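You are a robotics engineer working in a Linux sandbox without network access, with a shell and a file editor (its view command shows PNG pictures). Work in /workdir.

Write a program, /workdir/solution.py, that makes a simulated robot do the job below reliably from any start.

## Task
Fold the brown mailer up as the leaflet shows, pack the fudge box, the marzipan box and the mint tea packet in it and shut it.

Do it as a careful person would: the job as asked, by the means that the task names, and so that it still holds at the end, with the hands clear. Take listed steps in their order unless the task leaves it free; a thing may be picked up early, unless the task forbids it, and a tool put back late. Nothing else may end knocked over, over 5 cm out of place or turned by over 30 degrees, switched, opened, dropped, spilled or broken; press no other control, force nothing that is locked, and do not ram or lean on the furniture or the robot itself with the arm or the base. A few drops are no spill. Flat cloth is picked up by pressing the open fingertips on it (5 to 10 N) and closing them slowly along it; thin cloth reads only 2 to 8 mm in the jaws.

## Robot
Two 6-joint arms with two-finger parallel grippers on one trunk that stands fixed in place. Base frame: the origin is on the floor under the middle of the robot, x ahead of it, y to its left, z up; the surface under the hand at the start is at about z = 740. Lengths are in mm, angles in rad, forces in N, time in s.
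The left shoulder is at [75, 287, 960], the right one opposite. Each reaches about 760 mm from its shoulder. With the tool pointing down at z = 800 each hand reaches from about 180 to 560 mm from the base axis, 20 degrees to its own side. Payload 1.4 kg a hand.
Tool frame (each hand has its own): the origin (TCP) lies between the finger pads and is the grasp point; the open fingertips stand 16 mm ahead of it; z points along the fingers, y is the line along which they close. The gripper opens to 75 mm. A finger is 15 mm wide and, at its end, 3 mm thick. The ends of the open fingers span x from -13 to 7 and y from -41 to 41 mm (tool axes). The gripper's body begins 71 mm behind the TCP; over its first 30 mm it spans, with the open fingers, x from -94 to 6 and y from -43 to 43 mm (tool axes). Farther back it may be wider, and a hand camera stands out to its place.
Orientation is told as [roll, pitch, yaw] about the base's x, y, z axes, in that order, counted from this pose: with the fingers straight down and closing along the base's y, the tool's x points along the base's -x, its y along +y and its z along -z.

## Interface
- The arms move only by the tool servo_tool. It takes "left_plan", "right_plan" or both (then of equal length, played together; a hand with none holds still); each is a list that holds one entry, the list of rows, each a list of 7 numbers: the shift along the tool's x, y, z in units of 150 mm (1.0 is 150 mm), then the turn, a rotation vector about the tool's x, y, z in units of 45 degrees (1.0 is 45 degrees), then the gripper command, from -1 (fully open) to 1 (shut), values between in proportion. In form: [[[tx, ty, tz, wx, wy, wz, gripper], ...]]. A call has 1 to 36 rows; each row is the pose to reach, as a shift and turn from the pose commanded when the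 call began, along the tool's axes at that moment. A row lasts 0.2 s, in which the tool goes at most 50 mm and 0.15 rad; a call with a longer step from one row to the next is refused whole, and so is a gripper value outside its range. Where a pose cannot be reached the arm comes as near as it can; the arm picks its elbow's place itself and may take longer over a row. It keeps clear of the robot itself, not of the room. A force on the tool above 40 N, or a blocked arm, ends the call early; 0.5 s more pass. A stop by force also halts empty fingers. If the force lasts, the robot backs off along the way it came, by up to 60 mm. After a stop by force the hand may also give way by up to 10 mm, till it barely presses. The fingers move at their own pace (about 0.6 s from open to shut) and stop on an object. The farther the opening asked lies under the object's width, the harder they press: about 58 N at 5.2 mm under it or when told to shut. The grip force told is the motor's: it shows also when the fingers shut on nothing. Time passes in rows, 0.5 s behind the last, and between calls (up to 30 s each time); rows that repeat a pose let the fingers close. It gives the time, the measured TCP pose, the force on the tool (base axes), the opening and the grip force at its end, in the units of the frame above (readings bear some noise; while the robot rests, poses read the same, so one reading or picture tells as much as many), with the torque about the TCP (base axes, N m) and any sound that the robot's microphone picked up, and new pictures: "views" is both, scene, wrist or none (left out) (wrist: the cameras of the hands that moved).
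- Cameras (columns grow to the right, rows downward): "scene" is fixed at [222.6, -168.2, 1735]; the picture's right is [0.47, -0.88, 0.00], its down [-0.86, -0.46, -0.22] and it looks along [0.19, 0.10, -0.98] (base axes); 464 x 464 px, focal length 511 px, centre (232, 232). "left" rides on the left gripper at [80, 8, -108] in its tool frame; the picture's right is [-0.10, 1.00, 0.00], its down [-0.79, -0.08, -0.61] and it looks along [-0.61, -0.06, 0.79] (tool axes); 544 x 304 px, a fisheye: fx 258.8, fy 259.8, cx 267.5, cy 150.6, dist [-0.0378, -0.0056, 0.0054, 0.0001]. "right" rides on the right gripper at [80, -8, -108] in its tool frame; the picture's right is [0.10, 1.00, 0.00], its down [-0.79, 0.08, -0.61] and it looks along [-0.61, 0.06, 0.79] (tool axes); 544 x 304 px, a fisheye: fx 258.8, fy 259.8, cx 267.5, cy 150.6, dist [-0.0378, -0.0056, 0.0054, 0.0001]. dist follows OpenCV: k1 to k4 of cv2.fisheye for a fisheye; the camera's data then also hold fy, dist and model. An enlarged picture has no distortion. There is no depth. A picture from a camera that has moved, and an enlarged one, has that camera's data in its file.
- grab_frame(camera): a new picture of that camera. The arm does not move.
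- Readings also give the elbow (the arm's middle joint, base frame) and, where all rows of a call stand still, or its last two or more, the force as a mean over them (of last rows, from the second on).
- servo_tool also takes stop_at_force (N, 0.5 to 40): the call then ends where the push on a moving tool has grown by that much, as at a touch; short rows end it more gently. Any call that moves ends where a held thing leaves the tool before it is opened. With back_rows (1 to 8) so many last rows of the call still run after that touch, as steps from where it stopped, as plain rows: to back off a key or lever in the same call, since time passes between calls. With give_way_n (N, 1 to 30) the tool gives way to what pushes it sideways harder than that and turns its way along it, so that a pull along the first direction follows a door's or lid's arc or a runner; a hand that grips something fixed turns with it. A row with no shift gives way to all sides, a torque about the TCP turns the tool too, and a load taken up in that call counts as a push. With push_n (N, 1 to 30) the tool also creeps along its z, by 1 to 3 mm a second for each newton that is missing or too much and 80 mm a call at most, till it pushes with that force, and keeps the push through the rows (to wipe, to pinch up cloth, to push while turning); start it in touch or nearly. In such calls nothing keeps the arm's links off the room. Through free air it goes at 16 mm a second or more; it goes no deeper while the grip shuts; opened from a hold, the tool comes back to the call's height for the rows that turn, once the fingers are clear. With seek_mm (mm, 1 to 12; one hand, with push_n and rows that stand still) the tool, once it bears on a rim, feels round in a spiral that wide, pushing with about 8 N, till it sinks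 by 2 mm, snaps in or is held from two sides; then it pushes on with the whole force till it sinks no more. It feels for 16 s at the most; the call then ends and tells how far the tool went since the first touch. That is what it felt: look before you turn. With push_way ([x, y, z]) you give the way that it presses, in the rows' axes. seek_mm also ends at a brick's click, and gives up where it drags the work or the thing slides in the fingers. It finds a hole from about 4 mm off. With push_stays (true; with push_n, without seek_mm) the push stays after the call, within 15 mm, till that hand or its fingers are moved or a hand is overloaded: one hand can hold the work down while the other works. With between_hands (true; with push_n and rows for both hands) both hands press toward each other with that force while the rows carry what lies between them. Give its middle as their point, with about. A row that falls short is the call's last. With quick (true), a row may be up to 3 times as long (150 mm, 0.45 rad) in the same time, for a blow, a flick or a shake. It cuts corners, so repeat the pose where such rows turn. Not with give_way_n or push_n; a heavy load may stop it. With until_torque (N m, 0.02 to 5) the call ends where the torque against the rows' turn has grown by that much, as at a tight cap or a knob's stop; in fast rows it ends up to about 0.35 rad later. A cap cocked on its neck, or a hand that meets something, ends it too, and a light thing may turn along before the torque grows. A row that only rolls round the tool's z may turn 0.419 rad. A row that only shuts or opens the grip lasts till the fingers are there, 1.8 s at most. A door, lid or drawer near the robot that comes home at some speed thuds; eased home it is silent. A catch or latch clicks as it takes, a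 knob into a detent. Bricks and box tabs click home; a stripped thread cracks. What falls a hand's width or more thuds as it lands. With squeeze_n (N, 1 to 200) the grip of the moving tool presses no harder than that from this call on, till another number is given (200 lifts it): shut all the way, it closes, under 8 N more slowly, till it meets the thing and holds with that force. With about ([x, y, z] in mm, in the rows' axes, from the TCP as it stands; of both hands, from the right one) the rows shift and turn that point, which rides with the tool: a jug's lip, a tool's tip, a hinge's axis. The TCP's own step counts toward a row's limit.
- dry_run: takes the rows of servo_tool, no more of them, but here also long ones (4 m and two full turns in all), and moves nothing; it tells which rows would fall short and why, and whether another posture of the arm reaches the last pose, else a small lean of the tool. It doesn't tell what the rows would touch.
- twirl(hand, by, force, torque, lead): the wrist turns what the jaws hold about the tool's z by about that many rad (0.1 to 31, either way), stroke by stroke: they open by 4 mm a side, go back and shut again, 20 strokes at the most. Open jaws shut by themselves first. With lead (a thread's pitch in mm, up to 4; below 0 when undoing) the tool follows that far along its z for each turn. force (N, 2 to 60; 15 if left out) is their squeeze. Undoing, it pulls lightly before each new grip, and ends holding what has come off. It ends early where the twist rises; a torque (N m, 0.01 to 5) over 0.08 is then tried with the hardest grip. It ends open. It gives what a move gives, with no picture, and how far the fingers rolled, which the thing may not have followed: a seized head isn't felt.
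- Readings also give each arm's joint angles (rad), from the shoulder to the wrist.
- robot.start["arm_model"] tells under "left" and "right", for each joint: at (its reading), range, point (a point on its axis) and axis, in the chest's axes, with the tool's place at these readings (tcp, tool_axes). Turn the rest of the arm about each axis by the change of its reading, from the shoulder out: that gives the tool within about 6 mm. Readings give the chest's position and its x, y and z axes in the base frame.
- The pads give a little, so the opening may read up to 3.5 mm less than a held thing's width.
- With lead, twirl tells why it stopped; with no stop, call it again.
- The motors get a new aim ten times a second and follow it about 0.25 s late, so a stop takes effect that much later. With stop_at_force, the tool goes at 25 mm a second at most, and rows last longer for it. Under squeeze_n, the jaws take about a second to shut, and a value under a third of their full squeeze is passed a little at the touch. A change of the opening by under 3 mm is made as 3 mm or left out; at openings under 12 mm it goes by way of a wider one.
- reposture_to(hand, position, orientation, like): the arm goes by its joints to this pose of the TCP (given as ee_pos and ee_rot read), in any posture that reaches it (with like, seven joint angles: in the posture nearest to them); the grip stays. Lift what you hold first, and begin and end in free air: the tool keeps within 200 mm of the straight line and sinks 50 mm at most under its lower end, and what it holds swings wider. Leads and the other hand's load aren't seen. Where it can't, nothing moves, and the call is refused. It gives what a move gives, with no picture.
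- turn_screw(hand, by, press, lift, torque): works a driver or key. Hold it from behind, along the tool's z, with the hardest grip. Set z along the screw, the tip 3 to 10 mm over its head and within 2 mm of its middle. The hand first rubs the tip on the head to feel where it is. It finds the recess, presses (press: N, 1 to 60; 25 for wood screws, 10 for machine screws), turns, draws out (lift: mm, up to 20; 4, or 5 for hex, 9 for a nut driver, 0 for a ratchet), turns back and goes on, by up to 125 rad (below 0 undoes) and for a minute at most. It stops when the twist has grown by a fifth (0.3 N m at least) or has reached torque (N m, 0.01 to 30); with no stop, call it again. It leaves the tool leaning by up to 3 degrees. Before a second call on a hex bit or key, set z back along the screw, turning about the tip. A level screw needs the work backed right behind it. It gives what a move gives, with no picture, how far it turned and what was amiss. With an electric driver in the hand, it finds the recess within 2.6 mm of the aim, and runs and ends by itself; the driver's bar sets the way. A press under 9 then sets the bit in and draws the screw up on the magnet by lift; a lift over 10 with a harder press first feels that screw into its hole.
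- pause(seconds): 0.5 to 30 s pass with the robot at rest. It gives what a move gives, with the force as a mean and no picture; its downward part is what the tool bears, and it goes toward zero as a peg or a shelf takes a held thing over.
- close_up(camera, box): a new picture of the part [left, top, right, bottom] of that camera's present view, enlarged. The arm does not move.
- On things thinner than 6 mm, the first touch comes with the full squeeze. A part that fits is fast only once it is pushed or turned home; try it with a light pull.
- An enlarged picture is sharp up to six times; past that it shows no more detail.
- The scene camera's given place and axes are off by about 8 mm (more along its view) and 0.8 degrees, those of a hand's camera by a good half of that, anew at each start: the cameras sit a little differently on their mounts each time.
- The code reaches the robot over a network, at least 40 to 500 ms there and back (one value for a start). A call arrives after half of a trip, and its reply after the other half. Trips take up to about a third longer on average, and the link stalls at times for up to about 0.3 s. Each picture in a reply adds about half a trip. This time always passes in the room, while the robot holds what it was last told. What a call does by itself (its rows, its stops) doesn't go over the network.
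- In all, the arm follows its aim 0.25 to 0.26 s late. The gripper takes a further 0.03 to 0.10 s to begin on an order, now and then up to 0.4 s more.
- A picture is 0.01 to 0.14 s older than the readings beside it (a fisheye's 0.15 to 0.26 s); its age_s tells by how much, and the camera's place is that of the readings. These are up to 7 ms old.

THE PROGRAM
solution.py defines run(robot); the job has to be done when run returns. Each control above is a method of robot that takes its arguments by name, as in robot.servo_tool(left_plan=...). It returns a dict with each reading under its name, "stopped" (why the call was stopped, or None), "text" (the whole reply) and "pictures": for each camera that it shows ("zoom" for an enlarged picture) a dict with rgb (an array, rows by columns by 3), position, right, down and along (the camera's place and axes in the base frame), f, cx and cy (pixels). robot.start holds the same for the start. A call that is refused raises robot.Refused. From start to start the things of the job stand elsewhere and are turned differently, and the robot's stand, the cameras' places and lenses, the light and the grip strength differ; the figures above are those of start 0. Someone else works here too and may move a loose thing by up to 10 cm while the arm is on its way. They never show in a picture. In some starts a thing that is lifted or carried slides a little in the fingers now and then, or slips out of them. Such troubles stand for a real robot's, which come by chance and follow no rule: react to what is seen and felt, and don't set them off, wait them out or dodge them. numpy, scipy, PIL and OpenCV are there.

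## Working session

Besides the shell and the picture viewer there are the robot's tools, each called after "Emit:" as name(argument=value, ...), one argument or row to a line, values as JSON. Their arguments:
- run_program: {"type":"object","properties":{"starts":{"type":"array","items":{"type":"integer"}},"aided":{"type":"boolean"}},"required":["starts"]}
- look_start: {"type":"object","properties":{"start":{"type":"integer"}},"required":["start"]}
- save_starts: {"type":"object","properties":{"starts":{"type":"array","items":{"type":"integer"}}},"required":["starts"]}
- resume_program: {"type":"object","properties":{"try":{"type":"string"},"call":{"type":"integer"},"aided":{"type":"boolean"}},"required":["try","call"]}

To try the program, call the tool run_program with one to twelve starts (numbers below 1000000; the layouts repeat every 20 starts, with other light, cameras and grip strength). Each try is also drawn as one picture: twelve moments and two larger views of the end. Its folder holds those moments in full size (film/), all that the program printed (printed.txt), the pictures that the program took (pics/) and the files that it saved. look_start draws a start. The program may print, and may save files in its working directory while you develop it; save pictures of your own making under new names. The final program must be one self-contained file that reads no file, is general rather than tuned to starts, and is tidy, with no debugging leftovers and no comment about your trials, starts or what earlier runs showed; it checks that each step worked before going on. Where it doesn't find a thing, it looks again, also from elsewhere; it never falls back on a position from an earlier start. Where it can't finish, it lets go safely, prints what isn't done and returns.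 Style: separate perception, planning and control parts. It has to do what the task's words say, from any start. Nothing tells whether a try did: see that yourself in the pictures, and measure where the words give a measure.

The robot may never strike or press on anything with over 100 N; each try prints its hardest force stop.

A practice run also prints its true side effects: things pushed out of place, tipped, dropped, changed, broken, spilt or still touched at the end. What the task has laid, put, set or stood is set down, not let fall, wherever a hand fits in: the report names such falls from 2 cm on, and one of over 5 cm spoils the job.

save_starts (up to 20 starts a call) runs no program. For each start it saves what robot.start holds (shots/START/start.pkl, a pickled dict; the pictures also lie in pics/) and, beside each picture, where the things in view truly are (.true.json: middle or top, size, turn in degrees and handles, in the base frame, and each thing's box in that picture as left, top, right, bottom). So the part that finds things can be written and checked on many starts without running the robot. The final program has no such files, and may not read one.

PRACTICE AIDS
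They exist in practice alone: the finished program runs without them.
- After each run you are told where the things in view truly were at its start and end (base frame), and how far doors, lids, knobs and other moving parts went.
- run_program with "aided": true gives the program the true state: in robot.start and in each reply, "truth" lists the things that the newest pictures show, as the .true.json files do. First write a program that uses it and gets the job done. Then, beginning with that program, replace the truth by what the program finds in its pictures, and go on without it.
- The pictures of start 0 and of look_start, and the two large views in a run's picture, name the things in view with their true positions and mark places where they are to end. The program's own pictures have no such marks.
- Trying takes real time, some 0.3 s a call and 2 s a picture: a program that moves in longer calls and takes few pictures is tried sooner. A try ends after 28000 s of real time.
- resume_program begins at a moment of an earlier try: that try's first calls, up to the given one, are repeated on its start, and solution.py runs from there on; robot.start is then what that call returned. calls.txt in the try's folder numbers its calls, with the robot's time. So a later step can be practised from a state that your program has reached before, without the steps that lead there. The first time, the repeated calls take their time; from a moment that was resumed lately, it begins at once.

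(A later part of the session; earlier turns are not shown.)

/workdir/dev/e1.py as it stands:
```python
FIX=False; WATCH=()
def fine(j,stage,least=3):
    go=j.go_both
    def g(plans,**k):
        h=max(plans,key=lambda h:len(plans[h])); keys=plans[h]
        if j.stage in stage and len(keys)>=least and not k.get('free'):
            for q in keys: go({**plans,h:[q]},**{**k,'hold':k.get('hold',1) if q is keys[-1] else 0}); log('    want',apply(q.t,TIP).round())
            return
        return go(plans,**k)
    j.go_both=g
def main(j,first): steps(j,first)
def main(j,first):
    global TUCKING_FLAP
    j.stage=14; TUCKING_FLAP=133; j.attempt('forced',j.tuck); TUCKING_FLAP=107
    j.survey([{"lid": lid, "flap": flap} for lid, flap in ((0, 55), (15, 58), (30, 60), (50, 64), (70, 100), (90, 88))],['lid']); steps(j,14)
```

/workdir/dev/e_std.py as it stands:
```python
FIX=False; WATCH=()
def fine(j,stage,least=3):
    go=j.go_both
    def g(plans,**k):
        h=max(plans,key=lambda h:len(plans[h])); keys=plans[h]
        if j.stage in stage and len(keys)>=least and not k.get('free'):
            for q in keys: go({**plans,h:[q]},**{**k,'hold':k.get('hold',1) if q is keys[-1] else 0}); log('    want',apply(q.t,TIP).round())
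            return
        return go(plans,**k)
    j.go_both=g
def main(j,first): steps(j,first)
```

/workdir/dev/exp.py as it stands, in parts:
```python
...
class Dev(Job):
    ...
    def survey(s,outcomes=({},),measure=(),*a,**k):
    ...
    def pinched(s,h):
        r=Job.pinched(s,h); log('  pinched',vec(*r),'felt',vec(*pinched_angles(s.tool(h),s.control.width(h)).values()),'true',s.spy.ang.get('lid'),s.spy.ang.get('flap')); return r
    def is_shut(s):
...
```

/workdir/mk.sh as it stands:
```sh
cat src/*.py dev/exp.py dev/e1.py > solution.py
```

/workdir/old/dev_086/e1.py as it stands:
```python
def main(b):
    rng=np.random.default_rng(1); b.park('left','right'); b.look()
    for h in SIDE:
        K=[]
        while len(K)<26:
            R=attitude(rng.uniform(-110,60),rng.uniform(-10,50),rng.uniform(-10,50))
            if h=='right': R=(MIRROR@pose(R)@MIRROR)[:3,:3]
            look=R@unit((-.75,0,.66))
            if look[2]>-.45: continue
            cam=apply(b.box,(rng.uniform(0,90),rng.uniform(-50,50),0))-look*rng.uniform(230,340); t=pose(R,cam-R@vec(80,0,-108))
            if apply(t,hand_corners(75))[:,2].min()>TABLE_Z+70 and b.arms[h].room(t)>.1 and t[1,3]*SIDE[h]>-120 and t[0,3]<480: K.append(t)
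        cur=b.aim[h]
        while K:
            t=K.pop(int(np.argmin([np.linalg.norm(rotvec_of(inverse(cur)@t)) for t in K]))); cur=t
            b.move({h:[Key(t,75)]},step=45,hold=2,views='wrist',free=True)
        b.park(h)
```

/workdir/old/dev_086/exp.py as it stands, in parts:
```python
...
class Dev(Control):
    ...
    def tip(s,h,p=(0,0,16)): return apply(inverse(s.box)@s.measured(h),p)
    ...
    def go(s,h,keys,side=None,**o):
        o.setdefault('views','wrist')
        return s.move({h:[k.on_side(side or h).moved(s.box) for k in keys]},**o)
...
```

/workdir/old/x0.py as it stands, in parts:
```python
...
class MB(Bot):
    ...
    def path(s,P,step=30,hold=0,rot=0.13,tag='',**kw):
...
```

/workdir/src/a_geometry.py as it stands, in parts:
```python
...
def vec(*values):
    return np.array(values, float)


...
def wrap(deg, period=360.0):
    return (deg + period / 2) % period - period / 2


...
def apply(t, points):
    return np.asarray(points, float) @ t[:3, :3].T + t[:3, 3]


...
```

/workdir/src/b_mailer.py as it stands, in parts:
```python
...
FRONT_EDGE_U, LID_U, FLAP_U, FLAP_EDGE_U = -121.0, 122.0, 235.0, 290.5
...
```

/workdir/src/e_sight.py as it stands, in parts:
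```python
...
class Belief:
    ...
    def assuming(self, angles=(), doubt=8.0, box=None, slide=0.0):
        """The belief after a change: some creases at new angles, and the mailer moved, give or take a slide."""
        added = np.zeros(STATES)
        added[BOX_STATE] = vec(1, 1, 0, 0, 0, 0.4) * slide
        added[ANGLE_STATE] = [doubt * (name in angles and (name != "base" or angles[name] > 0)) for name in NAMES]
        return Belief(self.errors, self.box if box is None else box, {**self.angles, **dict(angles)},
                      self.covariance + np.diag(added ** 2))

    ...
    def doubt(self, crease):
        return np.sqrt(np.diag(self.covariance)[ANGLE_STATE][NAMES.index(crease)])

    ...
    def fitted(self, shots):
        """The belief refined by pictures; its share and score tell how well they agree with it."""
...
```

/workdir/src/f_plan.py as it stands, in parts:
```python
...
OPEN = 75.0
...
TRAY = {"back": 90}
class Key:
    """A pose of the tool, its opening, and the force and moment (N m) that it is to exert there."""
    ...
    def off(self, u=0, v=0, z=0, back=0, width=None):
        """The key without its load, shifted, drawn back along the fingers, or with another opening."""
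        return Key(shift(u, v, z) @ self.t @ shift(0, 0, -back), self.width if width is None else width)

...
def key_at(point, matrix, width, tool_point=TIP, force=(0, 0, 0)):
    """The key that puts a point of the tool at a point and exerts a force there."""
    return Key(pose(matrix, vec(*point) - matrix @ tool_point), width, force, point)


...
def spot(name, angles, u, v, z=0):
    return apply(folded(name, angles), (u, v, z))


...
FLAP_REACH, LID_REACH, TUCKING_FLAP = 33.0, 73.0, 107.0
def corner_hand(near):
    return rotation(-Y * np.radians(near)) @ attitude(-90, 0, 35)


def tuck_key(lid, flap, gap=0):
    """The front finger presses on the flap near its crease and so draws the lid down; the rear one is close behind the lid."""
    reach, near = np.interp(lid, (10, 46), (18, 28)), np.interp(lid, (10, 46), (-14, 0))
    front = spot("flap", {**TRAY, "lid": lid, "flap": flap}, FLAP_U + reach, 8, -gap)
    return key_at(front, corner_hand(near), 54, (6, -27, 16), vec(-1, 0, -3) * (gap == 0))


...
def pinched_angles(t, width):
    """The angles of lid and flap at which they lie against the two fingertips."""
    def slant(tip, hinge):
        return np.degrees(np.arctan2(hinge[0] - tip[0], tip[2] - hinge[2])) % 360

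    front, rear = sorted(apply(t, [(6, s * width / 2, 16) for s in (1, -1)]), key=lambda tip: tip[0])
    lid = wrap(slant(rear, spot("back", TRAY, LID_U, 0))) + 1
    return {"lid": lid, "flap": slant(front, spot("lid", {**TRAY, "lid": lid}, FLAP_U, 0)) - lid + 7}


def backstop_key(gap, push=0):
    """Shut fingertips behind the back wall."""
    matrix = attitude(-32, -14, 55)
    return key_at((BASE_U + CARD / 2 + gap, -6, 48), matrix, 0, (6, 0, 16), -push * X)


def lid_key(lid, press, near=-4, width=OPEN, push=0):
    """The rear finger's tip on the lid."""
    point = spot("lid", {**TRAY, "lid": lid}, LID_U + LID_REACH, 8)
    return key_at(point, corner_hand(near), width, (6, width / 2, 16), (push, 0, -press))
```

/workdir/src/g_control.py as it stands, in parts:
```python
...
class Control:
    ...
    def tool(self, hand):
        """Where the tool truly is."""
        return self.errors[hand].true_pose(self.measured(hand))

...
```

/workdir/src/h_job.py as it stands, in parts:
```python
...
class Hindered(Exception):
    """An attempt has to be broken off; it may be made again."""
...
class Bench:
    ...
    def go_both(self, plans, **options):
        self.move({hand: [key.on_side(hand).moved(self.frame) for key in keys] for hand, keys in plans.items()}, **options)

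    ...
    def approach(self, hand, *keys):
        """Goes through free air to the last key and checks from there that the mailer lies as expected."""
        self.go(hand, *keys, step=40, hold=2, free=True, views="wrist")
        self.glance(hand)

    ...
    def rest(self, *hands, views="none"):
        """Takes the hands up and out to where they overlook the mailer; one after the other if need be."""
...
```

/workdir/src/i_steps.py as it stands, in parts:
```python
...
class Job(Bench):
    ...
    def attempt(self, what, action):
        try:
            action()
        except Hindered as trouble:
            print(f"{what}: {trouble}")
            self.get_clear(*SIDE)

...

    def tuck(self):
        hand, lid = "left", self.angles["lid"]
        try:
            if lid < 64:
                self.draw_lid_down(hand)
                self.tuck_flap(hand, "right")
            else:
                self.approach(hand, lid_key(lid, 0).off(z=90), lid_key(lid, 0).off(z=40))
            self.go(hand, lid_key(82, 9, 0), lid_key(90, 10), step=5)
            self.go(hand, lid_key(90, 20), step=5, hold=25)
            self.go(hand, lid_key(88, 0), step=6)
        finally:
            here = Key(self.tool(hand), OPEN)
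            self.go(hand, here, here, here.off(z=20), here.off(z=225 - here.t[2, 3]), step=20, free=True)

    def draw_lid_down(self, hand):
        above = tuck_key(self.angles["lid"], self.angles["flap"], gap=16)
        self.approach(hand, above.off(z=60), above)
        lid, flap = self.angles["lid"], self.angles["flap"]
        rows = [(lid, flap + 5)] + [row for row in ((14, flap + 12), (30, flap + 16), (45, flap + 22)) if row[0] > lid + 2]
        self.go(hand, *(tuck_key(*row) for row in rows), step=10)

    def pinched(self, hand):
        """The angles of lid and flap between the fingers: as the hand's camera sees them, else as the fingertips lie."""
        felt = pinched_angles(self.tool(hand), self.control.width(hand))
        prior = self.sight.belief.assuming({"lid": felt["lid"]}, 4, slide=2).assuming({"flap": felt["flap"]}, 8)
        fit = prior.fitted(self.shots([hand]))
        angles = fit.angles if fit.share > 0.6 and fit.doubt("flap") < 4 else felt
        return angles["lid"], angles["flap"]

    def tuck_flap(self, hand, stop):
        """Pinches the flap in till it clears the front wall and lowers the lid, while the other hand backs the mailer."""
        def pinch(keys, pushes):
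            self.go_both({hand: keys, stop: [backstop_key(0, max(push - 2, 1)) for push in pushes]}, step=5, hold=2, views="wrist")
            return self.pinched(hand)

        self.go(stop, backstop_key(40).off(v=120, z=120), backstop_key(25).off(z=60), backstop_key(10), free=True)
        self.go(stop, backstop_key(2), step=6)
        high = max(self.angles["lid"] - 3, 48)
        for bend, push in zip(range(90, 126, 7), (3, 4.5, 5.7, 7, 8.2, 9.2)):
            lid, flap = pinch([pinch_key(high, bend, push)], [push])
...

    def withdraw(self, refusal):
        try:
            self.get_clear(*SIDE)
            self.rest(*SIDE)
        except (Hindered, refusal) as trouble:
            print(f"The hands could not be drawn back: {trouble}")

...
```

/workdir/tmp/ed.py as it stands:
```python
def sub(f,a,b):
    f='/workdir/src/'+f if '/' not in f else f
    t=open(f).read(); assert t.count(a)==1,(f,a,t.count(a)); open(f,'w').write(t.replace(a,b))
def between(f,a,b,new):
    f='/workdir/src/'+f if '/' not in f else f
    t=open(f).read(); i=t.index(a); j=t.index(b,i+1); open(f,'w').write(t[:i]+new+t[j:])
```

Emit:
resume_program(
  try="133_start2",
  call=294,
  aided=true,
)

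```text
start 2: the program ran to its end; ended at 844 s after 30 calls; force stops 0; side effects: none; picture: runs/136_start2/film.png
truly, at the start (base frame, mm): brown mailer middle [343.0, 41.0, 741.0], turned -59.0 degrees; fudge box middle [593.0, 267.0, 749.0], turned -36.0 degrees; brown mailer inside top [346.0, 43.0, 743.0], turned -59.0 degrees; marzipan box middle [282.0, -226.0, 749.0], turned 26.0 degrees; mint tea packet middle [597.0, -202.0, 749.0], turned -40.0 degrees; brown mailer right front ear middle [326.0, -104.0, 741.0], turned to -0.0 degrees (shut 90.0, open 0.0); brown mailer left back ear middle [360.0, 187.0, 741.0], turned to 0.0 degrees (shut 90.0, open 0.0); brown mailer left outer wall middle [279.0, 148.0, 741.0], turned to -0.0 degrees (shut 90.0, open 0.0); brown mailer left wall top middle [261.0, 178.0, 741.0], turned to 0.0 degrees (shut 90.0, open 0.0); brown mailer right outer wall middle [407.0, -66.0, 741.0], turned to -0.0 degrees (shut 90.0, open 0.0); brown mailer left lid wing middle [444.0, 224.0, 741.0], turned to 0.0 degrees (shut 90.0, open 0.0); brown mailer right wall top middle [425.0, -96.0, 741.0], turned to 0.0 degrees (shut 90.0, open 0.0); brown mailer left inner wall middle [243.0, 208.0, 741.0], turned to 0.0 degrees (shut 90.0, open 0.0); brown mailer front wall middle [265.0, -5.0, 741.0], turned to 0.0 degrees (shut 90.0, open 0.0); brown mailer back wall middle [421.0, 87.0, 741.0], turned to -0.0 degrees (shut 90.0, open 0.0); brown mailer right inner wall middle [442.0, -126.0, 741.0], turned to 0.0 degrees (shut 90.0, open 0.0)
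truly, at the end (base frame, mm): brown mailer middle [329.0, 24.0, 741.0], turned -86.0 degrees; brown mailer right wall top middle [335.0, -66.0, 805.0], turned to 80.8 degrees (shut 90.0, open 0.0); brown mailer left wall top middle [323.0, 114.0, 805.0], turned to 79.8 degrees (shut 90.0, open 0.0); brown mailer right outer wall middle [335.0, -70.0, 773.0], turned to 89.6 degrees (shut 90.0, open 0.0); brown mailer left outer wall middle [322.0, 117.0, 773.0], turned to 89.6 degrees (shut 90.0, open 0.0); brown mailer right inner wall middle [335.0, -62.0, 775.0], turned to 98.4 degrees (shut 90.0, open 0.0); brown mailer left inner wall middle [323.0, 110.0, 775.0], turned to 99.4 degrees (shut 90.0, open 0.0); brown mailer right lid wing middle [335.0, -56.0, 779.0], turned to 95.8 degrees (shut 90.0, open 0.0); long slat middle [411.0, -303.0, 770.0], turned -180.0 degrees; short slat middle [411.0, -343.0, 770.0], turned -180.0 degrees; brown mailer lid middle [330.0, 24.0, 802.0], turned to 91.5 degrees (shut 90.0, open 0.0); brown mailer front wall middle [270.0, 20.0, 773.0], turned to 89.3 degrees (shut 90.0, open 0.0); brown mailer tuck flap middle [273.0, 20.0, 772.0], turned to 88.1 degrees (shut 90.0, open 0.0); long slat middle [411.0, -383.0, 770.0], turned -180.0 degrees; slat stand middle [411.0, -363.0, 752.0], turned -90.0 degrees; brown mailer back wall middle [387.0, 28.0, 773.0], turned to 90.8 degrees (shut 90.0, open 0.0)
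truly, parts that move: brown mailer right front ear turns from 90 (shut) to 0 (open) degrees: -0 at the start, -0 to -0 on the way, -0 at the end; brown mailer left back ear turns from 90 (shut) to 0 (open) degrees: 0 at the start, 0 to 89.5 on the way, 89.5 at the end; brown mailer left outer wall turns from 90 (shut) to 0 (open) degrees: -0 at the start, -0 to 89.7 on the way, 89.6 at the end; brown mailer left wall top turns from 90 (shut) to 0 (open) degrees: 0 at the start, 0 to 79.8 on the way, 79.8 at the end; brown mailer right outer wall turns from 90 (shut) to 0 (open) degrees: -0 at the start, -0 to 89.6 on the way, 89.6 at the end; brown mailer left lid wing turns from 90 (shut) to 0 (open) degrees: 0 at the start, 0 to 96.6 on the way, 95.8 at the end; brown mailer right wall top turns from 90 (shut) to 0 (open) degrees: 0 at the start, 0 to 80.8 on the way, 80.8 at the end; brown mailer left inner wall turns from 90 (shut) to 0 (open) degrees: 0 at the start, 0 to 99.4 on the way, 99.4 at the end
```

```bash
cd /workdir && ./lg "" 140
```

```text
--- 136_start2
resume 0.7 133_start2/sta stage 13
295 L[75 2 200] F[1 -1 1] w54 M[365 26]1 lid=-3
 glance sh0.81/25 [-1 -1 0] d[1 0]-0.4 Lwing:101/97 flap:53/58
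296 L[-28 7 129] F[4 -1 3] w54 M[366 26]1 flap=81 lid=44
297 R[75 9 52] F[1 -1 2] w0
298 R[66 9 44] F[7 2 -2] w0
299 L[-18 5 116] F[-1 0 4] w54 R[66 10 47] F[-5 -2 0] w0 M[369 25]2 flap=97 lid=49
 pinched [49.9 97.3] felt [48.8 100.7] true 48.6 96.9
300 L[-17 5 114] F[1 -2 3] w49 R[66 10 46] F[6 1 -3] w0 M[369 24]2 flap=104 lid=51
 pinched [52.1 103.9] felt [50.3 108.3] true 50.6 104.3
301 L[-16 5 111] F[2 -2 2] w47 R[65 10 46] F[10 2 -3] w0 flap=112
 pinched [53.6 111.5] felt [51.1 115.7] true 52.0 111.9
302 L[-12 5 110] F[1 -2 2] w44 R[64 9 46] F[11 2 -4] w0 flap=123 lid=52
 pinched [49.5 124.9] felt [49.5 124.9] true 52.4 122.8
303 L[2 4 113] F[4 -3 1] w42 R[59 9 47] F[5 1 -1] w0 M[364 24]1 flap=139 lid=35
 pinched [38.2 139] felt [38.2 139] true 35.3 138.9
304 L[5 2 207] F[-1 0 -3] w75 M[352 21]3 flap=52 lid=13
!! forced: the corner does not sit between the fingers
305 L[-5 42 260] F[0 -1 -3] w75 M[351 21]3 flap=59 lid=23
306 R[61 -48 79] F[1 1 -4] w24 M[346 23]4
307 L[-36 210 174] F[-2 0 0] w75 R[-40 -209 176] F[5 1 1] w75
S@307 n2 sh0.87 lid=24~0.5 d[-1 0]-0.3 Lwing:100/96
== 14 shut the lid
shut? False 24.2~0.5 sh0.87 23.3
308 L[21 5 186] F[0 0 2] w54
 glance sh0.90/31 [1 0 0] d[-2 1]-0.2 Lwing:100/96
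309 L[-28 10 127] F[5 -2 0] w54 flap=80 lid=47
310 R[72 8 53] F[1 -1 3] w0
311 R[66 9 46] F[6 1 -2] w0
312 L[-19 8 116] F[-2 1 5] w54 R[65 9 45] F[8 0 -4] w0 flap=98 lid=49
 pinched [50 98.6] felt [49.4 99.3] true 48.7 98.5
313 L[-16 7 113] F[1 -2 1] w52 R[64 10 45] F[1 -1 -2] w0 M[345 22]4 flap=109
 pinched [50.3 108.2] felt [48.8 108.7] true 48.7 108.8
314 L[-27 7 92] F[1 -1 2] w50 R[64 10 45] F[4 1 -1] w0 flap=112 lid=63
 pinched [64.3 110.5] felt [64.3 110.5] true 63.2 112.4
315 L[-49 8 76] F[-2 3 4] w75 R[64 10 46] F[1 1 0] w0 M[331 23]4 flap=98 lid=79
316 R[91 7 112] F[0 1 -4] w0 M[329 24]4 lid=81
317 R[-53 -205 171] F[5 1 1] w75
318 L[-54 9 70] F[-5 6 20] w75 flap=88 lid=92
319 L[-57 12 66] F[-2 4 23] w75
320 L[-52 7 72] F[-3 3 4] w75
321 L[-51 6 209] F[1 0 -4] w75
322 L[-25 212 172] F[-2 0 -1] w75 R[-53 -207 171] F[2 1 -2] w75
S@322 n2 sh0.87 lid=87~0.8 d[-1 1]-0.3 Lwing:100/96 lid:87/92 flap:100/88
323 L[-31 136 79] F[-1 1 2] w75
324 L[-23 212 173] F[-4 1 -1] w75
shut? True 89.6~1.0 sh0.88 91.5
END stage 14 cpu 3 calls 30 {'Rfe': 90, 'Lbe': 90, 'Lout': 90, 'Ltop': 80, 'Rout': 90, 'Lwing': 96, 'Rtop': 81, 'Lin': 99, 'front': 89, 'bac
```

```bash
cd /workdir && sed -i 's/TUCKING_FLAP=133/TUCKING_FLAP=85/' dev/e1.py && sed -i 's/- lid + 7}/- lid + 5}/' src/f_plan.py && sh mk.sh
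```

```text
(no output)
```

Emit:
resume_program(
  try="133_start2",
  call=294,
  aided=true,
)

```text
start 2: the program ran to its end; ended at 1035 s after 105 calls; force stops 0; side effects: none; picture: runs/137_start2/film.png
truly, at the start (base frame, mm): brown mailer middle [343.0, 41.0, 741.0], turned -59.0 degrees; fudge box middle [593.0, 267.0, 749.0], turned -36.0 degrees; brown mailer inside top [346.0, 43.0, 743.0], turned -59.0 degrees; marzipan box middle [282.0, -226.0, 749.0], turned 26.0 degrees; mint tea packet middle [597.0, -202.0, 749.0], turned -40.0 degrees; brown mailer right front ear middle [326.0, -104.0, 741.0], turned to -0.0 degrees (shut 90.0, open 0.0); brown mailer left back ear middle [360.0, 187.0, 741.0], turned to 0.0 degrees (shut 90.0, open 0.0); brown mailer left outer wall middle [279.0, 148.0, 741.0], turned to -0.0 degrees (shut 90.0, open 0.0); brown mailer left wall top middle [261.0, 178.0, 741.0], turned to 0.0 degrees (shut 90.0, open 0.0); brown mailer right outer wall middle [407.0, -66.0, 741.0], turned to -0.0 degrees (shut 90.0, open 0.0); brown mailer left lid wing middle [444.0, 224.0, 741.0], turned to 0.0 degrees (shut 90.0, open 0.0); brown mailer right wall top middle [425.0, -96.0, 741.0], turned to 0.0 degrees (shut 90.0, open 0.0); brown mailer left inner wall middle [243.0, 208.0, 741.0], turned to 0.0 degrees (shut 90.0, open 0.0); brown mailer front wall middle [265.0, -5.0, 741.0], turned to 0.0 degrees (shut 90.0, open 0.0); brown mailer back wall middle [421.0, 87.0, 741.0], turned to -0.0 degrees (shut 90.0, open 0.0); brown mailer right inner wall middle [442.0, -126.0, 741.0], turned to 0.0 degrees (shut 90.0, open 0.0)
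truly, at the end (base frame, mm): brown mailer middle [341.0, 12.0, 741.0], turned -93.0 degrees; fudge box middle [352.0, 66.0, 752.0], turned -4.0 degrees; marzipan box middle [342.0, 11.0, 752.0], turned -1.0 degrees; mint tea packet middle [346.0, -43.0, 752.0], turned -3.0 degrees; brown mailer right lid wing middle [334.0, -68.0, 818.0], turned to 94.3 degrees (shut 90.0, open 0.0); brown mailer right wall top middle [337.0, -78.0, 805.0], turned to 81.0 degrees (shut 90.0, open 0.0); brown mailer left lid wing middle [342.0, 92.0, 818.0], turned to 94.3 degrees (shut 90.0, open 0.0); brown mailer left wall top middle [346.0, 102.0, 805.0], turned to 79.5 degrees (shut 90.0, open 0.0); brown mailer right outer wall middle [337.0, -81.0, 773.0], turned to 89.6 degrees (shut 90.0, open 0.0); brown mailer right inner wall middle [337.0, -74.0, 775.0], turned to 98.3 degrees (shut 90.0, open 0.0); brown mailer left outer wall middle [346.0, 105.0, 773.0], turned to 89.7 degrees (shut 90.0, open 0.0); long slat middle [411.0, -303.0, 770.0], turned -180.0 degrees; brown mailer tuck flap middle [277.0, 15.0, 862.0], turned to 47.5 degrees (shut 90.0, open 0.0); brown mailer lid middle [351.0, 12.0, 837.0], turned to 54.8 degrees (shut 90.0, open 0.0); short slat middle [411.0, -343.0, 770.0], turned -180.0 degrees; long slat middle [411.0, -383.0, 770.0], turned -180.0 degrees
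truly, parts that move: brown mailer right front ear turns from 90 (shut) to 0 (open) degrees: -0 at the start, -0 to -0 on the way, -0 at the end; brown mailer left back ear turns from 90 (shut) to 0 (open) degrees: 0 at the start, 0 to 89.5 on the way, 89.5 at the end; brown mailer left outer wall turns from 90 (shut) to 0 (open) degrees: -0 at the start, -0 to 89.7 on the way, 89.7 at the end; brown mailer left wall top turns from 90 (shut) to 0 (open) degrees: 0 at the start, 0 to 79.8 on the way, 79.5 at the end; brown mailer right outer wall turns from 90 (shut) to 0 (open) degrees: -0 at the start, -0 to 89.6 on the way, 89.6 at the end; brown mailer left lid wing turns from 90 (shut) to 0 (open) degrees: 0 at the start, 0 to 96.6 on the way, 94.3 at the end; brown mailer right wall top turns from 90 (shut) to 0 (open) degrees: 0 at the start, 0 to 81 on the way, 81 at the end; brown mailer left inner wall turns from 90 (shut) to 0 (open) degrees: 0 at the start, 0 to 99.7 on the way, 99.7 at the end
```

```bash
cd /workdir && ./lg "" 140 | tail -n +7
```

```text
298 R[66 8 43] F[8 2 -3] w0
299 L[-20 7 116] F[-3 1 6] w54 R[64 9 44] F[8 1 -3] w0 M[367 26]1 flap=97 lid=48
 pinched [50.3 96.7] felt [50 95.1] true 48.5 96.7
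300 L[-32 6 90] F[0 -2 3] w54 R[65 9 44] F[8 1 -4] w0 M[368 25]2 lid=67
 pinched [67.9 94.7] felt [67.1 93.6] true 66.6 95.4
301 L[-48 7 75] F[-2 1 2] w75 R[65 9 44] F[6 2 -2] w0 M[363 27]2 flap=58 lid=82
302 R[90 9 114] F[1 1 -4] w0 M[362 26]2
303 R[-39 -208 171] F[5 1 0] w74
304 L[-52 7 72] F[-5 7 23] w74 flap=41 lid=87
305 L[-56 10 67] F[-1 5 25] w75 flap=35
306 L[-49 3 75] F[-4 6 8] w75 M[363 24]2 flap=41
307 L[-45 3 208] F[1 0 -2] w75 M[364 22]2 flap=48 lid=54
308 L[-37 211 173] F[-5 1 -2] w75 R[-42 -209 171] F[5 2 0] w74
S@308 n2 sh0.74 lid=57~0.7 d[-4 1]-1.1 Lwing:101/96
== 14 shut the lid
shut? False 56.5~0.7 sh0.74 54.5
309 L[-39 5 138] F[0 0 2] w54
 glance sh0.89/39 [0 -1 0] d[-4 2]-0.7 Lwing:101/96
310 L[-41 9 119] F[-1 1 3] w54 flap=53 lid=57
311 R[74 6 49] F[1 -1 3] w0
312 R[67 8 44] F[8 2 -2] w0 M[364 23]2
313 L[-25 6 109] F[-3 2 3] w54 R[66 9 45] F[-2 -2 -1] w0 M[364 22]2 flap=64 lid=67
 pinched [55.5 92.3] felt [55.5 92.3] true 67.1 64.2
314 L[-26 6 106] F[-2 0 -1] w51 R[66 9 45] F[10 2 -2] w0 lid=70
 pinched [58.1 94.5] felt [58.1 94.5] true 69.7 64.3
315 L[-28 6 104] F[-1 -2 1] w48 R[66 9 45] F[9 1 -2] w0 lid=72
 pinched [60.3 96] felt [60.3 96] true 71.6 64.6
316 L[-28 7 102] F[-1 -2 2] w44 R[66 9 45] F[0 -1 0] w0 M[365 23]1 lid=73
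 pinched [61.4 100.5] felt [61.4 100.5] true 73.2 65.1
317 L[-29 8 100] F[-3 -3 2] w41/4 R[66 9 45] F[12 1 -2] w0 flap=67 lid=75
 pinched [63.5 103.4] felt [63.5 103.4] true 74.9 67.3
318 L[-30 8 98] F[-3 -3 2] w38/3 R[67 9 45] F[13 1 -1] w0 M[365 23]1 t1 flap=70 lid=77
 pinched [65.5 107.9] felt [65.5 107.9] true 77.1 69.9
319 L[-38 9 80] F[-7 1 9] w38/4 R[66 9 45] F[9 1 -1] w0 M[366 23]1 flap=65 lid=85
 pinched [76.8 100.1] felt [76.8 100.1] true 85.0 65.2
320 L[-51 8 74] F[-1 1 2] w75 R[66 7 45] F[-3 -1 0] w0 M[359 23]0 flap=58
321 R[92 8 109] F[-1 1 -3] w0
322 R[-43 -208 171] F[6 1 0] w75
323 L[-54 9 70] F[-5 7 23] w74 flap=38 lid=87
324 L[-58 12 67] F[-3 8 30] w75 flap=31
325 L[-49 3 75] F[-5 6 8] w75 M[362 19]1 flap=38
326 L[-47 3 210] F[0 0 -2] w75 flap=48 lid=55
327 L[-35 210 173] F[-5 0 -2] w75 R[-44 -209 170] F[4 1 0] w75
S@327 n2 sh0.71 lid=60~1.1 d[-1 1]-0.9 Lwing:101/96 lid:60/55 flap:55/48
shut? False 60.2~1.1 sh0.71 54.8
328 L[-46 6 126] F[-1 1 3] w54
 glance sh0.84/38 [3 -1 0] d[-4 2]-0.7 Lwing:101/96
329 L[-40 7 116] F[-5 3 0] w54 M[363 19]1 flap=54 lid=58
330 R[75 8 50] F[0 0 3] w0
331 R[68 7 45] F[8 2 -3] w0 M[362 19]1
332 L[-23 4 109] F[-2 0 4] w54 R[67 9 45] F[9 2 -3] w0 flap=60 lid=69
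 pinched [54 97.6] felt [54 97.6] true 69.2 60.4
333 L[-23 5 106] F[2 -3 1] w51 R[66 8 45] F[8 1 -3] w0 M[361 19]1 flap=59 lid=73
 pinched [55.7 103.3] felt [55.7 103.3] true 72.6 58.6
334 L[-24 6 104] F[1 -2 0] w48 R[66 9 45] F[1 -1 -4] w0 lid=74
 pinched [58 104.8] felt [58 104.8] true 74.3 58.5
335 L[-26 7 102] F[0 -3 1] w45 R[65 8 45] F[0 -1 -1] w0 M[362 19]0 lid=76
 pinched [60.2 106.5] felt [60.2 106.5] true 76.0 58.5
336 L[-27 7 100] F[-1 -2 1] w42 R[65 9 45] F[4 -1 0] w0 lid=78
 pinched [62.3 109] felt [62.3 109] true 77.6 58.5
337 L[-33 4 86] F[-3 -2 4] w41 R[65 9 45] F[3 -1 0] w0 flap=51 lid=86
 pinched [71.3 107.8] felt [71.3 107.8] true 86.5 50.8
338 L[-51 9 76] F[-3 2 2] w75 R[64 7 45] F[5 1 -3] w0 M[354 21]-1 lid=82
339 R[91 10 113] F[5 2 -3] w0
340 R[-38 -210 170] F[5 0 0] w75
341 L[-54 9 70] F[-6 7 24] w74 flap=38 lid=87
342 L[-59 12 67] F[-4 6 30] w75 flap=32
343 L[-50 3 75] F[2 1 10] w75 M[358 17]-1 flap=39
344 L[-49 0 207] F[0 0 -4] w75 M[358 16]-1 flap=48 lid=55
345 L[-40 210 172] F[-5 1 -2] w75 R[-40 -210 171] F[6 0 0] w75
S@345 n2 sh0.71 lid=59~1.1 d[-2 1]-0.3 Lwing:100/96 lid:59/55 flap:56/48
shut? False 59.3~1.1 sh0.71 54.8
346 L[-45 5 128] F[-1 0 3] w54
 glance sh0.87/38 [3 0 0] d[-5 2]-0.1 Lwing:100/96
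347 L[-40 7 119] F[-5 2 -1] w54 flap=54 lid=57
348 R[74 8 52] F[1 0 3] w0
349 R[67 8 45] F[8 2 -3] w0 M[357 16]-1
350 L[-24 5 109] F[-5 2 2] w54 R[66 8 44] F[9 2 -2] w0 M[356 16]-1 flap=62 lid=68
 pinched [54.3 95.3] felt [54.3 95.3] true 67.7 61.9
351 L[-25 6 106] F[2 -2 0] w52 R[65 9 45] F[5 -1 -2] w0 lid=71
 pinched [57 96.7] felt [57 96.7] true 70.7 61.9
352 L[-25 7 105] F[1 -2 1] w48 R[65 8 45] F[8 2 -3] w0 flap=59 lid=74
 pinched [57.7 103.5] felt [57.7 103.5] true 73.5 58.6
353 L[-26 7 103] F[-1 -3 1] w44 R[64 8 45] F[5 0 -2] w0 M[356 17]-1 lid=75
 pinched [60.3 106] felt [60.3 106] true 75.3 58.5
354 L[-27 9 101] F[-2 -2 1] w41/3 R[64 9 45] F[9 1 -1] w0 lid=77
 pinched [62.5 108.2] felt [62.5 108.2] true 77.3 58.5
355 L[-34 4 85] F[-4 -1 4] w41 R[64 9 45] F[8 1 -1] w0 flap=49 lid=87
 pinched [72.2 106.2] felt [72.2 106.2] true 86.7 49.4
356 L[-52 9 76] F[-4 3 2] w75 R[65 8 44] F[4 1 0] w0 M[350 19]-1 flap=52 lid=83
357 R[91 9 112] F[-1 1 -3] w0
358 R[-36 -211 170] F[5 1 0] w75
359 L[-55 9 70] F[-5 7 25] w74 flap=38 lid=87
360 L[-60 12 67] F[-3 6 31] w74 flap=31
361 L[-51 4 75] F[1 3 10] w75 M[352 15]-1 flap=40
362 L[-50 1 208] F[0 0 -2] w75 M[352 14]-1 flap=48 lid=55
363 L[-43 209 173] F[-2 0 0] w75 R[-37 -211 170] F[0 0 -2] w75
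S@363 n2 sh0.78 lid=59~0.8 d[-2 1]-0.5 Lwing:100/96 lid:59/55
shut? False 58.6~0.8 sh0.78 54.8
364 L[-44 7 134] F[-3 3 1] w54
 glance sh0.88/38 [3 0 0] d[-5 2]-0.4 Lwing:100/96
365 L[-41 8 119] F[-1 2 2] w54 flap=52 lid=57
366 R[73 7 50] F[0 0 2] w0
367 R[68 8 45] F[6 0 -2] w0
368 L[-25 5 109] F[-1 -1 4] w54 R[66 8 45] F[8 1 -3] w0 M[351 14]-1 flap=64 lid=67
 pinched [54.9 93.9] felt [54.9 93.9] true 67.2 64.2
369 L[-26 5 106] F[2 -3 2] w51 R[66 9 45] F[8 2 -3] w0 lid=70
 pinched [57.5 95.6] felt [57.5 95.6] true 69.9 63.7
370 L[-28 5 104] F[1 -3 1] w48 R[66 8 45] F[6 1 -2] w0 lid=72
 pinched [59.8 97] felt [59.8 97] true 71.6 63.9
371 L[-28 6 103] F[-1 -3 1] w45/3 R[66 8 45] F[3 1 -3] w0 M[351 15]-1 lid=73
 pinched [60.4 101] felt [60.4 101] true 73.4 64.0
372 L[-29 7 101] F[-2 -2 3] w41/4 R[66 8 45] F[11 1 -3] w0 lid=75
 pinched [63.2 103.1] felt [63.2 103.1] true 75.3 64.2
373 L[-30 8 98] F[-4 -4 2] w37/5 R[66 9 45] F[10 1 -2] w0 M[352 15]-2 t1 lid=78
 pinched [65 109.2] felt [65 109.2] true 77.8 64.5
374 L[-37 9 81] F[-8 2 9] w37/3 R[66 8 45] F[11 2 -2] w0 M[352 15]-2 flap=59 lid=86
 pinched [76.1 103.1] felt [76.1 103.1] true 86.0 59.0
375 L[-53 8 76] F[-2 2 3] w75 R[66 7 46] F[-6 -1 2] w0 M[346 14]-1 Rwing=95 lid=83
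376 R[91 6 113] F[7 3 -3] w0
377 R[-33 -211 170] F[5 2 1] w75
378 L[-55 8 70] F[-6 8 24] w74 flap=37 lid=87
379 L[-60 11 68] F[-2 6 28] w74 flap=32
380 L[-53 7 75] F[0 3 13] w74 Lwing=95 flap=33
381 L[-51 4 209] F[1 0 -4] w75 flap=47 lid=55
382 L[-44 209 173] F[-5 0 -2] w75 R[-34 -211 170] F[3 0 -2] w75
S@382 n2 sh0.85 lid=58~0.7 d[-2 0]-0.7 Lwing:99/95 lid:58/55
shut? False 58.4~0.7 sh0.85 54.8
383 L[-43 4 136] F[-1 1 1] w54
 glance sh0.89/40 [3 0 0] d[-5 1]-0.6 Lwing:99/95
384 L[-41 8 120] F[1 0 3] w54 flap=52 lid=57
385 R[74 7 50] F[0 -2 3] w0
386 R[67 8 46] F[5 1 -3] w0
387 L[-23 4 110] F[1 -1 3] w54 R[67 8 46] F[7 2 -4] w0 M[345 14]-1 flap=61 lid=68
 pinched [53.4 96.8] felt [53.4 96.8] true 68.3 61.0
388 L[-22 6 108] F[2 -3 1] w51 R[66 8 46] F[6 0 -3] w0 flap=58 lid=72
 pinched [54.5 104] felt [54.5 104] true 71.8 58.5
389 L[-23 7 105] F[1 -3 2] w48 R[66 8 46] F[9 1 -3] w0 lid=74
 pinched [56.7 105] felt [56.7 105] true 73.5 58.5
390 L[-25 7 104] F[0 -4 2] w45 R[65 8 46] F[0 -2 0] w0 M[345 14]-2
 pinched [58.4 107.2] felt [58.4 107.2] true 74.9 58.5
391 L[-31 7 86] F[-2 -2 3] w45 R[65 8 46] F[0 -1 -1] w0 flap=55 lid=86
 pinched [70.3 106.3] felt [70.3 106.3] true 86.0 54.7
392 L[-52 10 76] F[-3 2 2] w75 R[64 7 44] F[3 0 -2] w0 M[338 17]-3 flap=52 lid=82
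393 R[94 7 113] F[0 2 -3] w0
394 R[-33 -209 169] F[5 2 1] w75
395 L[-56 10 70] F[-6 7 24] w74 flap=37 lid=87
396 L[-60 13 68] F[-4 6 31] w74 flap=31
397 L[-51 4 75] F[-5 6 9] w74 M[341 13]-3 flap=36
398 L[-49 4 209] F[-1 0 -3] w75 M[341 12]-3 flap=48 lid=55
399 L[-45 208 173] F[-4 0 -1] w75 R[-34 -211 170] F[2 1 -3] w75
S@399 n2 sh0.73 lid=59~1.0 d[-1 0]-0.2 Lwing:99/94 lid:59/55 flap:55/48
shut? False 59.3~1.0 sh0.73 54.8
!! y", line 2075, in shut_lid
 self.achieve("shutting the lid", self.is_shut, self.tuck, outcomes, ["lid"])
 ~~~~~~~~~~~~^^^^^^^^^^^^^^^^^^^^^^^^^^^^^^^^^^^^^^^^^^^^^^^^^^^^^^^^^^^^^^^^
 File "solution.py", line 1610, in achieve
 raise Unfinished(what)
<run_path>.Unfinished: shutting the lid
END stage 14 cpu 17 calls 105 {'Rfe': 90, 'Lbe': 90, 'Lout': 90, 'Ltop': 80, 'Rout': 90, 'Lwing': 94, 'Rtop': 81, 'Lin': 100, 'front': 91, '
```

```bash
cd /workdir && cat > /tmp/p.py <<'E'
import sys; sys.path.insert(0,'tmp')
from ed import *
between('src/i_steps.py','    def tuck(self):','    def withdraw(self','''    def tuck(self):
        hand, lid = "left", self.angles["lid"]
        try:
            if lid < 64:
                self.draw_lid_down(hand, lid)
                self.tuck_flap(hand, "right", lid)
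            else:
                self.approach(hand, lid_key(lid, 0).off(z=90), lid_key(lid, 0).off(z=40))
            self.go(hand, lid_key(82, 9, 0), lid_key(90, 10), step=5)
            self.go(hand, lid_key(90, 20), step=5, hold=25)
            self.go(hand, lid_key(88, 0), step=6)
        finally:
            here = Key(self.tool(hand), OPEN)
            self.go(hand, here, here, here.off(z=20), here.off(z=225 - here.t[2, 3]), step=20, free=True)

    def draw_lid_down(self, hand, rest):
        above = tuck_key(rest, self.angles["flap"], leverage(rest), gap=16)
        self.approach(hand, above.off(z=60), above)
        lid, flap = self.angles["lid"], self.angles["flap"]
        rows = [(lid, flap + 5)] + [row for row in ((14, flap + 12), (30, flap + 16), (45, flap + 22)) if row[0] > lid + 2]
        self.go(hand, *(tuck_key(*row, leverage(rest)) for row in rows), step=10, hold=2, views="wrist")

    def pinched(self, hand):
        """The angles of lid and flap between the fingers: as the hand's camera sees them, else as the fingertips lie."""
        lid, flap = pinched_angles(self.tool(hand), self.control.width(hand))
        shots, belief = self.shots([hand]), self.sight.belief
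        fit = max((belief.assuming({"lid": lid + ahead}, 4, slide=2).assuming({"flap": flap - 2.5 * ahead}).fitted(shots)
                   for ahead in (0, 6, 12)), key=lambda fit: fit.score)
        return (fit.angles["lid"], fit.angles["flap"]) if fit.share > 0.6 and fit.doubt("flap") < 4 else (lid, flap)

    def tuck_flap(self, hand, stop, rest):
        """Pinches the flap in till it clears the front wall and lowers the lid, while the other hand backs the mailer."""
        def pinch(*rows):
            self.go_both({hand: [pinch_key(*row, leverage(rest)) for row in rows],
                          stop: [backstop_key(0, max(push - 2, 1)) for *_, push in rows]}, step=5, hold=2, views="wrist")
            return self.pinched(hand)

        lid, flap = self.pinched(hand)
        self.go(stop, backstop_key(40).off(v=120, z=120), backstop_key(25).off(z=60), backstop_key(10), free=True)
        self.go(stop, backstop_key(2), step=6)
        for high, bend, push in pinch_rows(rest, flap):
            lid, flap = pinch((high, bend, push))
            if flap > TUCKING_FLAP or lid > 72:
                break
        if flap < TUCKING_FLAP - 4 or lid < high - 7:
            raise Hindered("the corner does not sit between the fingers")
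        lid, flap = pinch((56, bend, push), (64, bend, push))
        if lid < 58 or flap < TUCKING_FLAP - 7:
            raise Hindered("the flap does not go in behind the front wall")
        keys = [pinch_key(71, bend - 6, push - 3, leverage(rest)), lid_key(73, 6, 20, 56, 2), lid_key(75, 6, 10, 66), lid_key(78, 7, 4)]
        self.go_both({hand: keys, stop: [backstop_key(0, max(push - 5, 1)), backstop_key(0, 1)]}, step=6)
        self.go(stop, backstop_key(15), backstop_key(25).off(z=70))
        self.rest(stop)

''')
between('src/f_plan.py','def tuck_key(','def backstop_key(','''def leverage(rest):
    """A lid that rests far forward hardly resists, so the finger has to press farther out on the flap."""
    return np.interp(rest, (20, 35), (0, 13))


def tuck_key(lid, flap, farther, gap=0):
    """The front finger presses on the flap and so draws the lid down; the rear one is close behind the lid."""
    reach, near = np.interp(lid, (10, 46), (18, 28)) + farther, np.interp(lid, (10, 46), (-14, 0))
    front, width = spot("flap", {**TRAY, "lid": lid, "flap": flap}, FLAP_U + reach, 8, -gap), 54 + 1.5 * farther
    return key_at(front, corner_hand(near), width, (6, -width / 2, 16), vec(-1, 0, -3) * (gap == 0))


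def pinch_rows(rest, flap):
    """Lid angle, flap angle and push, step by step from a flap angle on, for a lid that rests at an angle."""
    return [(max(48, rest + np.interp(bend, (76, 97), (9, -3))), bend, np.interp(bend, (69, 90, 125), (2, 3.2, 9.2)))
            for bend in range(69, 126, 7) if bend > min(flap + 5, 89)]


def pinch_key(lid, flap, push, farther):
    """The fingertips pinch the corner of flap and lid: the opening sets the flap's bend, the height sets the lid's."""
    angles = {**TRAY, "lid": lid, "flap": flap}
    front, rear = spot("flap", angles, FLAP_U + FLAP_REACH + farther, 8), spot("lid", angles, LID_U + LID_REACH, 8)
    span = rear - front
    matrix = corner_hand(np.degrees(np.arctan2(span[2], span[0])))
    return key_at((front + rear) / 2, matrix, min(OPEN, np.linalg.norm(span)), (6, 0, 16), (push, 0, -1.8 - 0.4 * push))


def pinched_angles(t, width):
    """The angles of lid and flap at which they lie against the two fingertips."""
    def slant(tip, hinge):
        return np.degrees(np.arctan2(hinge[0] - tip[0], tip[2] - hinge[2])) % 360

    front, rear = sorted(apply(t, [(6, s * width / 2, 16) for s in (1, -1)]), key=lambda tip: tip[0])
    lid = wrap(slant(rear, spot("back", TRAY, LID_U, 0))) + 1
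    return lid, slant(front, spot("lid", {**TRAY, "lid": lid}, FLAP_U, 0)) - lid + 5


''')
sub('dev/exp.py','s.control.width(h)).values())','s.control.width(h)))')
sub('src/i_steps.py','(50, 64), (70, 100), (90, 88))','(45, 62), (55, 48), (70, 100), (90, 88))')
sub('src/i_steps.py','self.tuck, outcomes, ["lid"])','self.tuck, outcomes, ["lid"], tries=6)')
E
python3 /tmp/p.py; cp dev/e_std.py dev/e1.py; cat >> dev/e1.py <<'E'
def main(j,first):
    j.stage=14; j.attempt('once',j.tuck); j.survey([{"lid": lid, "flap": flap} for lid, flap in ((0, 55), (15, 58), (30, 60), (55, 48), (70, 100), (90, 88))],['lid'])
E
sh mk.sh
```

```text
(no output)
```

Emit:
resume_program(
  try="137_start2",
  call=308,
  aided=true,
)

```text
start 2: the program ran to its end; ended at 826 s after 9 calls; force stops 0; side effects: none; picture: runs/138_start2/film.png
truly, at the start (base frame, mm): brown mailer middle [343.0, 41.0, 741.0], turned -59.0 degrees; fudge box middle [593.0, 267.0, 749.0], turned -36.0 degrees; brown mailer inside top [346.0, 43.0, 743.0], turned -59.0 degrees; marzipan box middle [282.0, -226.0, 749.0], turned 26.0 degrees; mint tea packet middle [597.0, -202.0, 749.0], turned -40.0 degrees; brown mailer right front ear middle [326.0, -104.0, 741.0], turned to -0.0 degrees (shut 90.0, open 0.0); brown mailer left back ear middle [360.0, 187.0, 741.0], turned to 0.0 degrees (shut 90.0, open 0.0); brown mailer left outer wall middle [279.0, 148.0, 741.0], turned to -0.0 degrees (shut 90.0, open 0.0); brown mailer left wall top middle [261.0, 178.0, 741.0], turned to 0.0 degrees (shut 90.0, open 0.0); brown mailer right outer wall middle [407.0, -66.0, 741.0], turned to -0.0 degrees (shut 90.0, open 0.0); brown mailer left lid wing middle [444.0, 224.0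, 741.0], turned to 0.0 degrees (shut 90.0, open 0.0); brown mailer right wall top middle [425.0, -96.0, 741.0], turned to 0.0 degrees (shut 90.0, open 0.0); brown mailer left inner wall middle [243.0, 208.0, 741.0], turned to 0.0 degrees (shut 90.0, open 0.0); brown mailer front wall middle [265.0, -5.0, 741.0], turned to 0.0 degrees (shut 90.0, open 0.0); brown mailer back wall middle [421.0, 87.0, 741.0], turned to -0.0 degrees (shut 90.0, open 0.0); brown mailer right inner wall middle [442.0, -126.0, 741.0], turned to 0.0 degrees (shut 90.0, open 0.0)
truly, at the end (base frame, mm): brown mailer middle [357.0, 24.0, 741.0], turned -87.0 degrees; fudge box middle [360.0, 75.0, 752.0], turned 1.0 degrees; marzipan box middle [354.0, 24.0, 752.0], turned 4.0 degrees; mint tea packet middle [362.0, -26.0, 752.0], turned 1.0 degrees; brown mailer left lid wing middle [349.0, 103.0, 819.0], turned to 96.5 degrees (shut 90.0, open 0.0); brown mailer left wall top middle [352.0, 114.0, 805.0], turned to 79.8 degrees (shut 90.0, open 0.0); brown mailer right lid wing middle [358.0, -55.0, 818.0], turned to 96.4 degrees (shut 90.0, open 0.0); brown mailer right wall top middle [362.0, -66.0, 805.0], turned to 80.8 degrees (shut 90.0, open 0.0); brown mailer left outer wall middle [352.0, 117.0, 773.0], turned to 89.7 degrees (shut 90.0, open 0.0); brown mailer right outer wall middle [362.0, -69.0, 773.0], turned to 89.6 degrees (shut 90.0, open 0.0); brown mailer right inner wall middle [362.0, -62.0, 775.0], turned to 98.4 degrees (shut 90.0, open 0.0); long slat middle [411.0, -303.0, 770.0], turned -180.0 degrees; brown mailer tuck flap middle [295.0, 21.0, 858.0], turned to 58.3 degrees (shut 90.0, open 0.0); brown mailer lid middle [367.0, 25.0, 837.0], turned to 54.1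 degrees (shut 90.0, open 0.0); short slat middle [411.0, -343.0, 770.0], turned -180.0 degrees; brown mailer front wall middle [298.0, 21.0, 773.0], turned to 90.7 degrees (shut 90.0, open 0.0)
truly, parts that move: brown mailer right front ear turns from 90 (shut) to 0 (open) degrees: -0 at the start, -0 to -0 on the way, -0 at the end; brown mailer left back ear turns from 90 (shut) to 0 (open) degrees: 0 at the start, 0 to 0 on the way, 0 at the end; brown mailer left outer wall turns from 90 (shut) to 0 (open) degrees: -0 at the start, -0 to 89.7 on the way, 89.7 at the end; brown mailer left wall top turns from 90 (shut) to 0 (open) degrees: 0 at the start, 0 to 79.8 on the way, 79.8 at the end; brown mailer right outer wall turns from 90 (shut) to 0 (open) degrees: -0 at the start, -0 to 89.6 on the way, 89.6 at the end; brown mailer left lid wing turns from 90 (shut) to 0 (open) degrees: 0 at the start, 0 to 96.6 on the way, 96.5 at the end; brown mailer right wall top turns from 90 (shut) to 0 (open) degrees: 0 at the start, 0 to 80.8 on the way, 80.8 at the end; brown mailer left inner wall turns from 90 (shut) to 0 (open) degrees: 0 at the start, 0 to 99.4 on the way, 99.4 at the end
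```

```bash
cd /workdir && ./lg "" 120 | head -40
```

```text
--- 138_start2
resume 0.4 137_start2/sta stage 14
309 L[-41 4 134] F[1 0 3] w75 M[364 22]2
 glance sh0.90/39 [0 -1 0] d[-4 2]-0.7 Lwing:101/96
310 L[-43 9 114] F[-1 0 2] w75 flap=54 lid=56
 pinched [57.2 54.9] felt [56.4 58.3] true 56.5 54.4
311 R[74 6 48] F[1 0 3] w0
312 R[68 7 44] F[9 1 -4] w0
313 L[-46 8 84] F[2 -2 1] w75 R[65 8 44] F[8 1 -2] w0 M[362 22]2 flap=62 lid=72
 pinched [73 61] felt [71.4 63.8] true 71.8 62.2
314 L[-44 5 209] F[0 0 -3] w75 flap=58 lid=54
!! once: the corner does not sit between the fingers
315 L[-54 44 262] F[-1 -1 -4] w75 M[361 22]2
316 R[77 -47 77] F[0 -1 -4] w24 M[357 24]3
317 L[-34 212 172] F[-4 0 -2] w75 R[-43 -209 177] F[6 1 0] w75
S@317 n2 sh0.82 lid=58~0.6 d[-1 0]-0.5 Lwing:101/96 lid:58/54 flap:52/58
END stage 14 cpu 2 calls 9 {'Rfe': 90, 'Lbe': 90, 'Lout': 90, 'Ltop': 80, 'Rout': 90, 'Lwing': 96, 'Rtop': 81, 'Lin': 99
```

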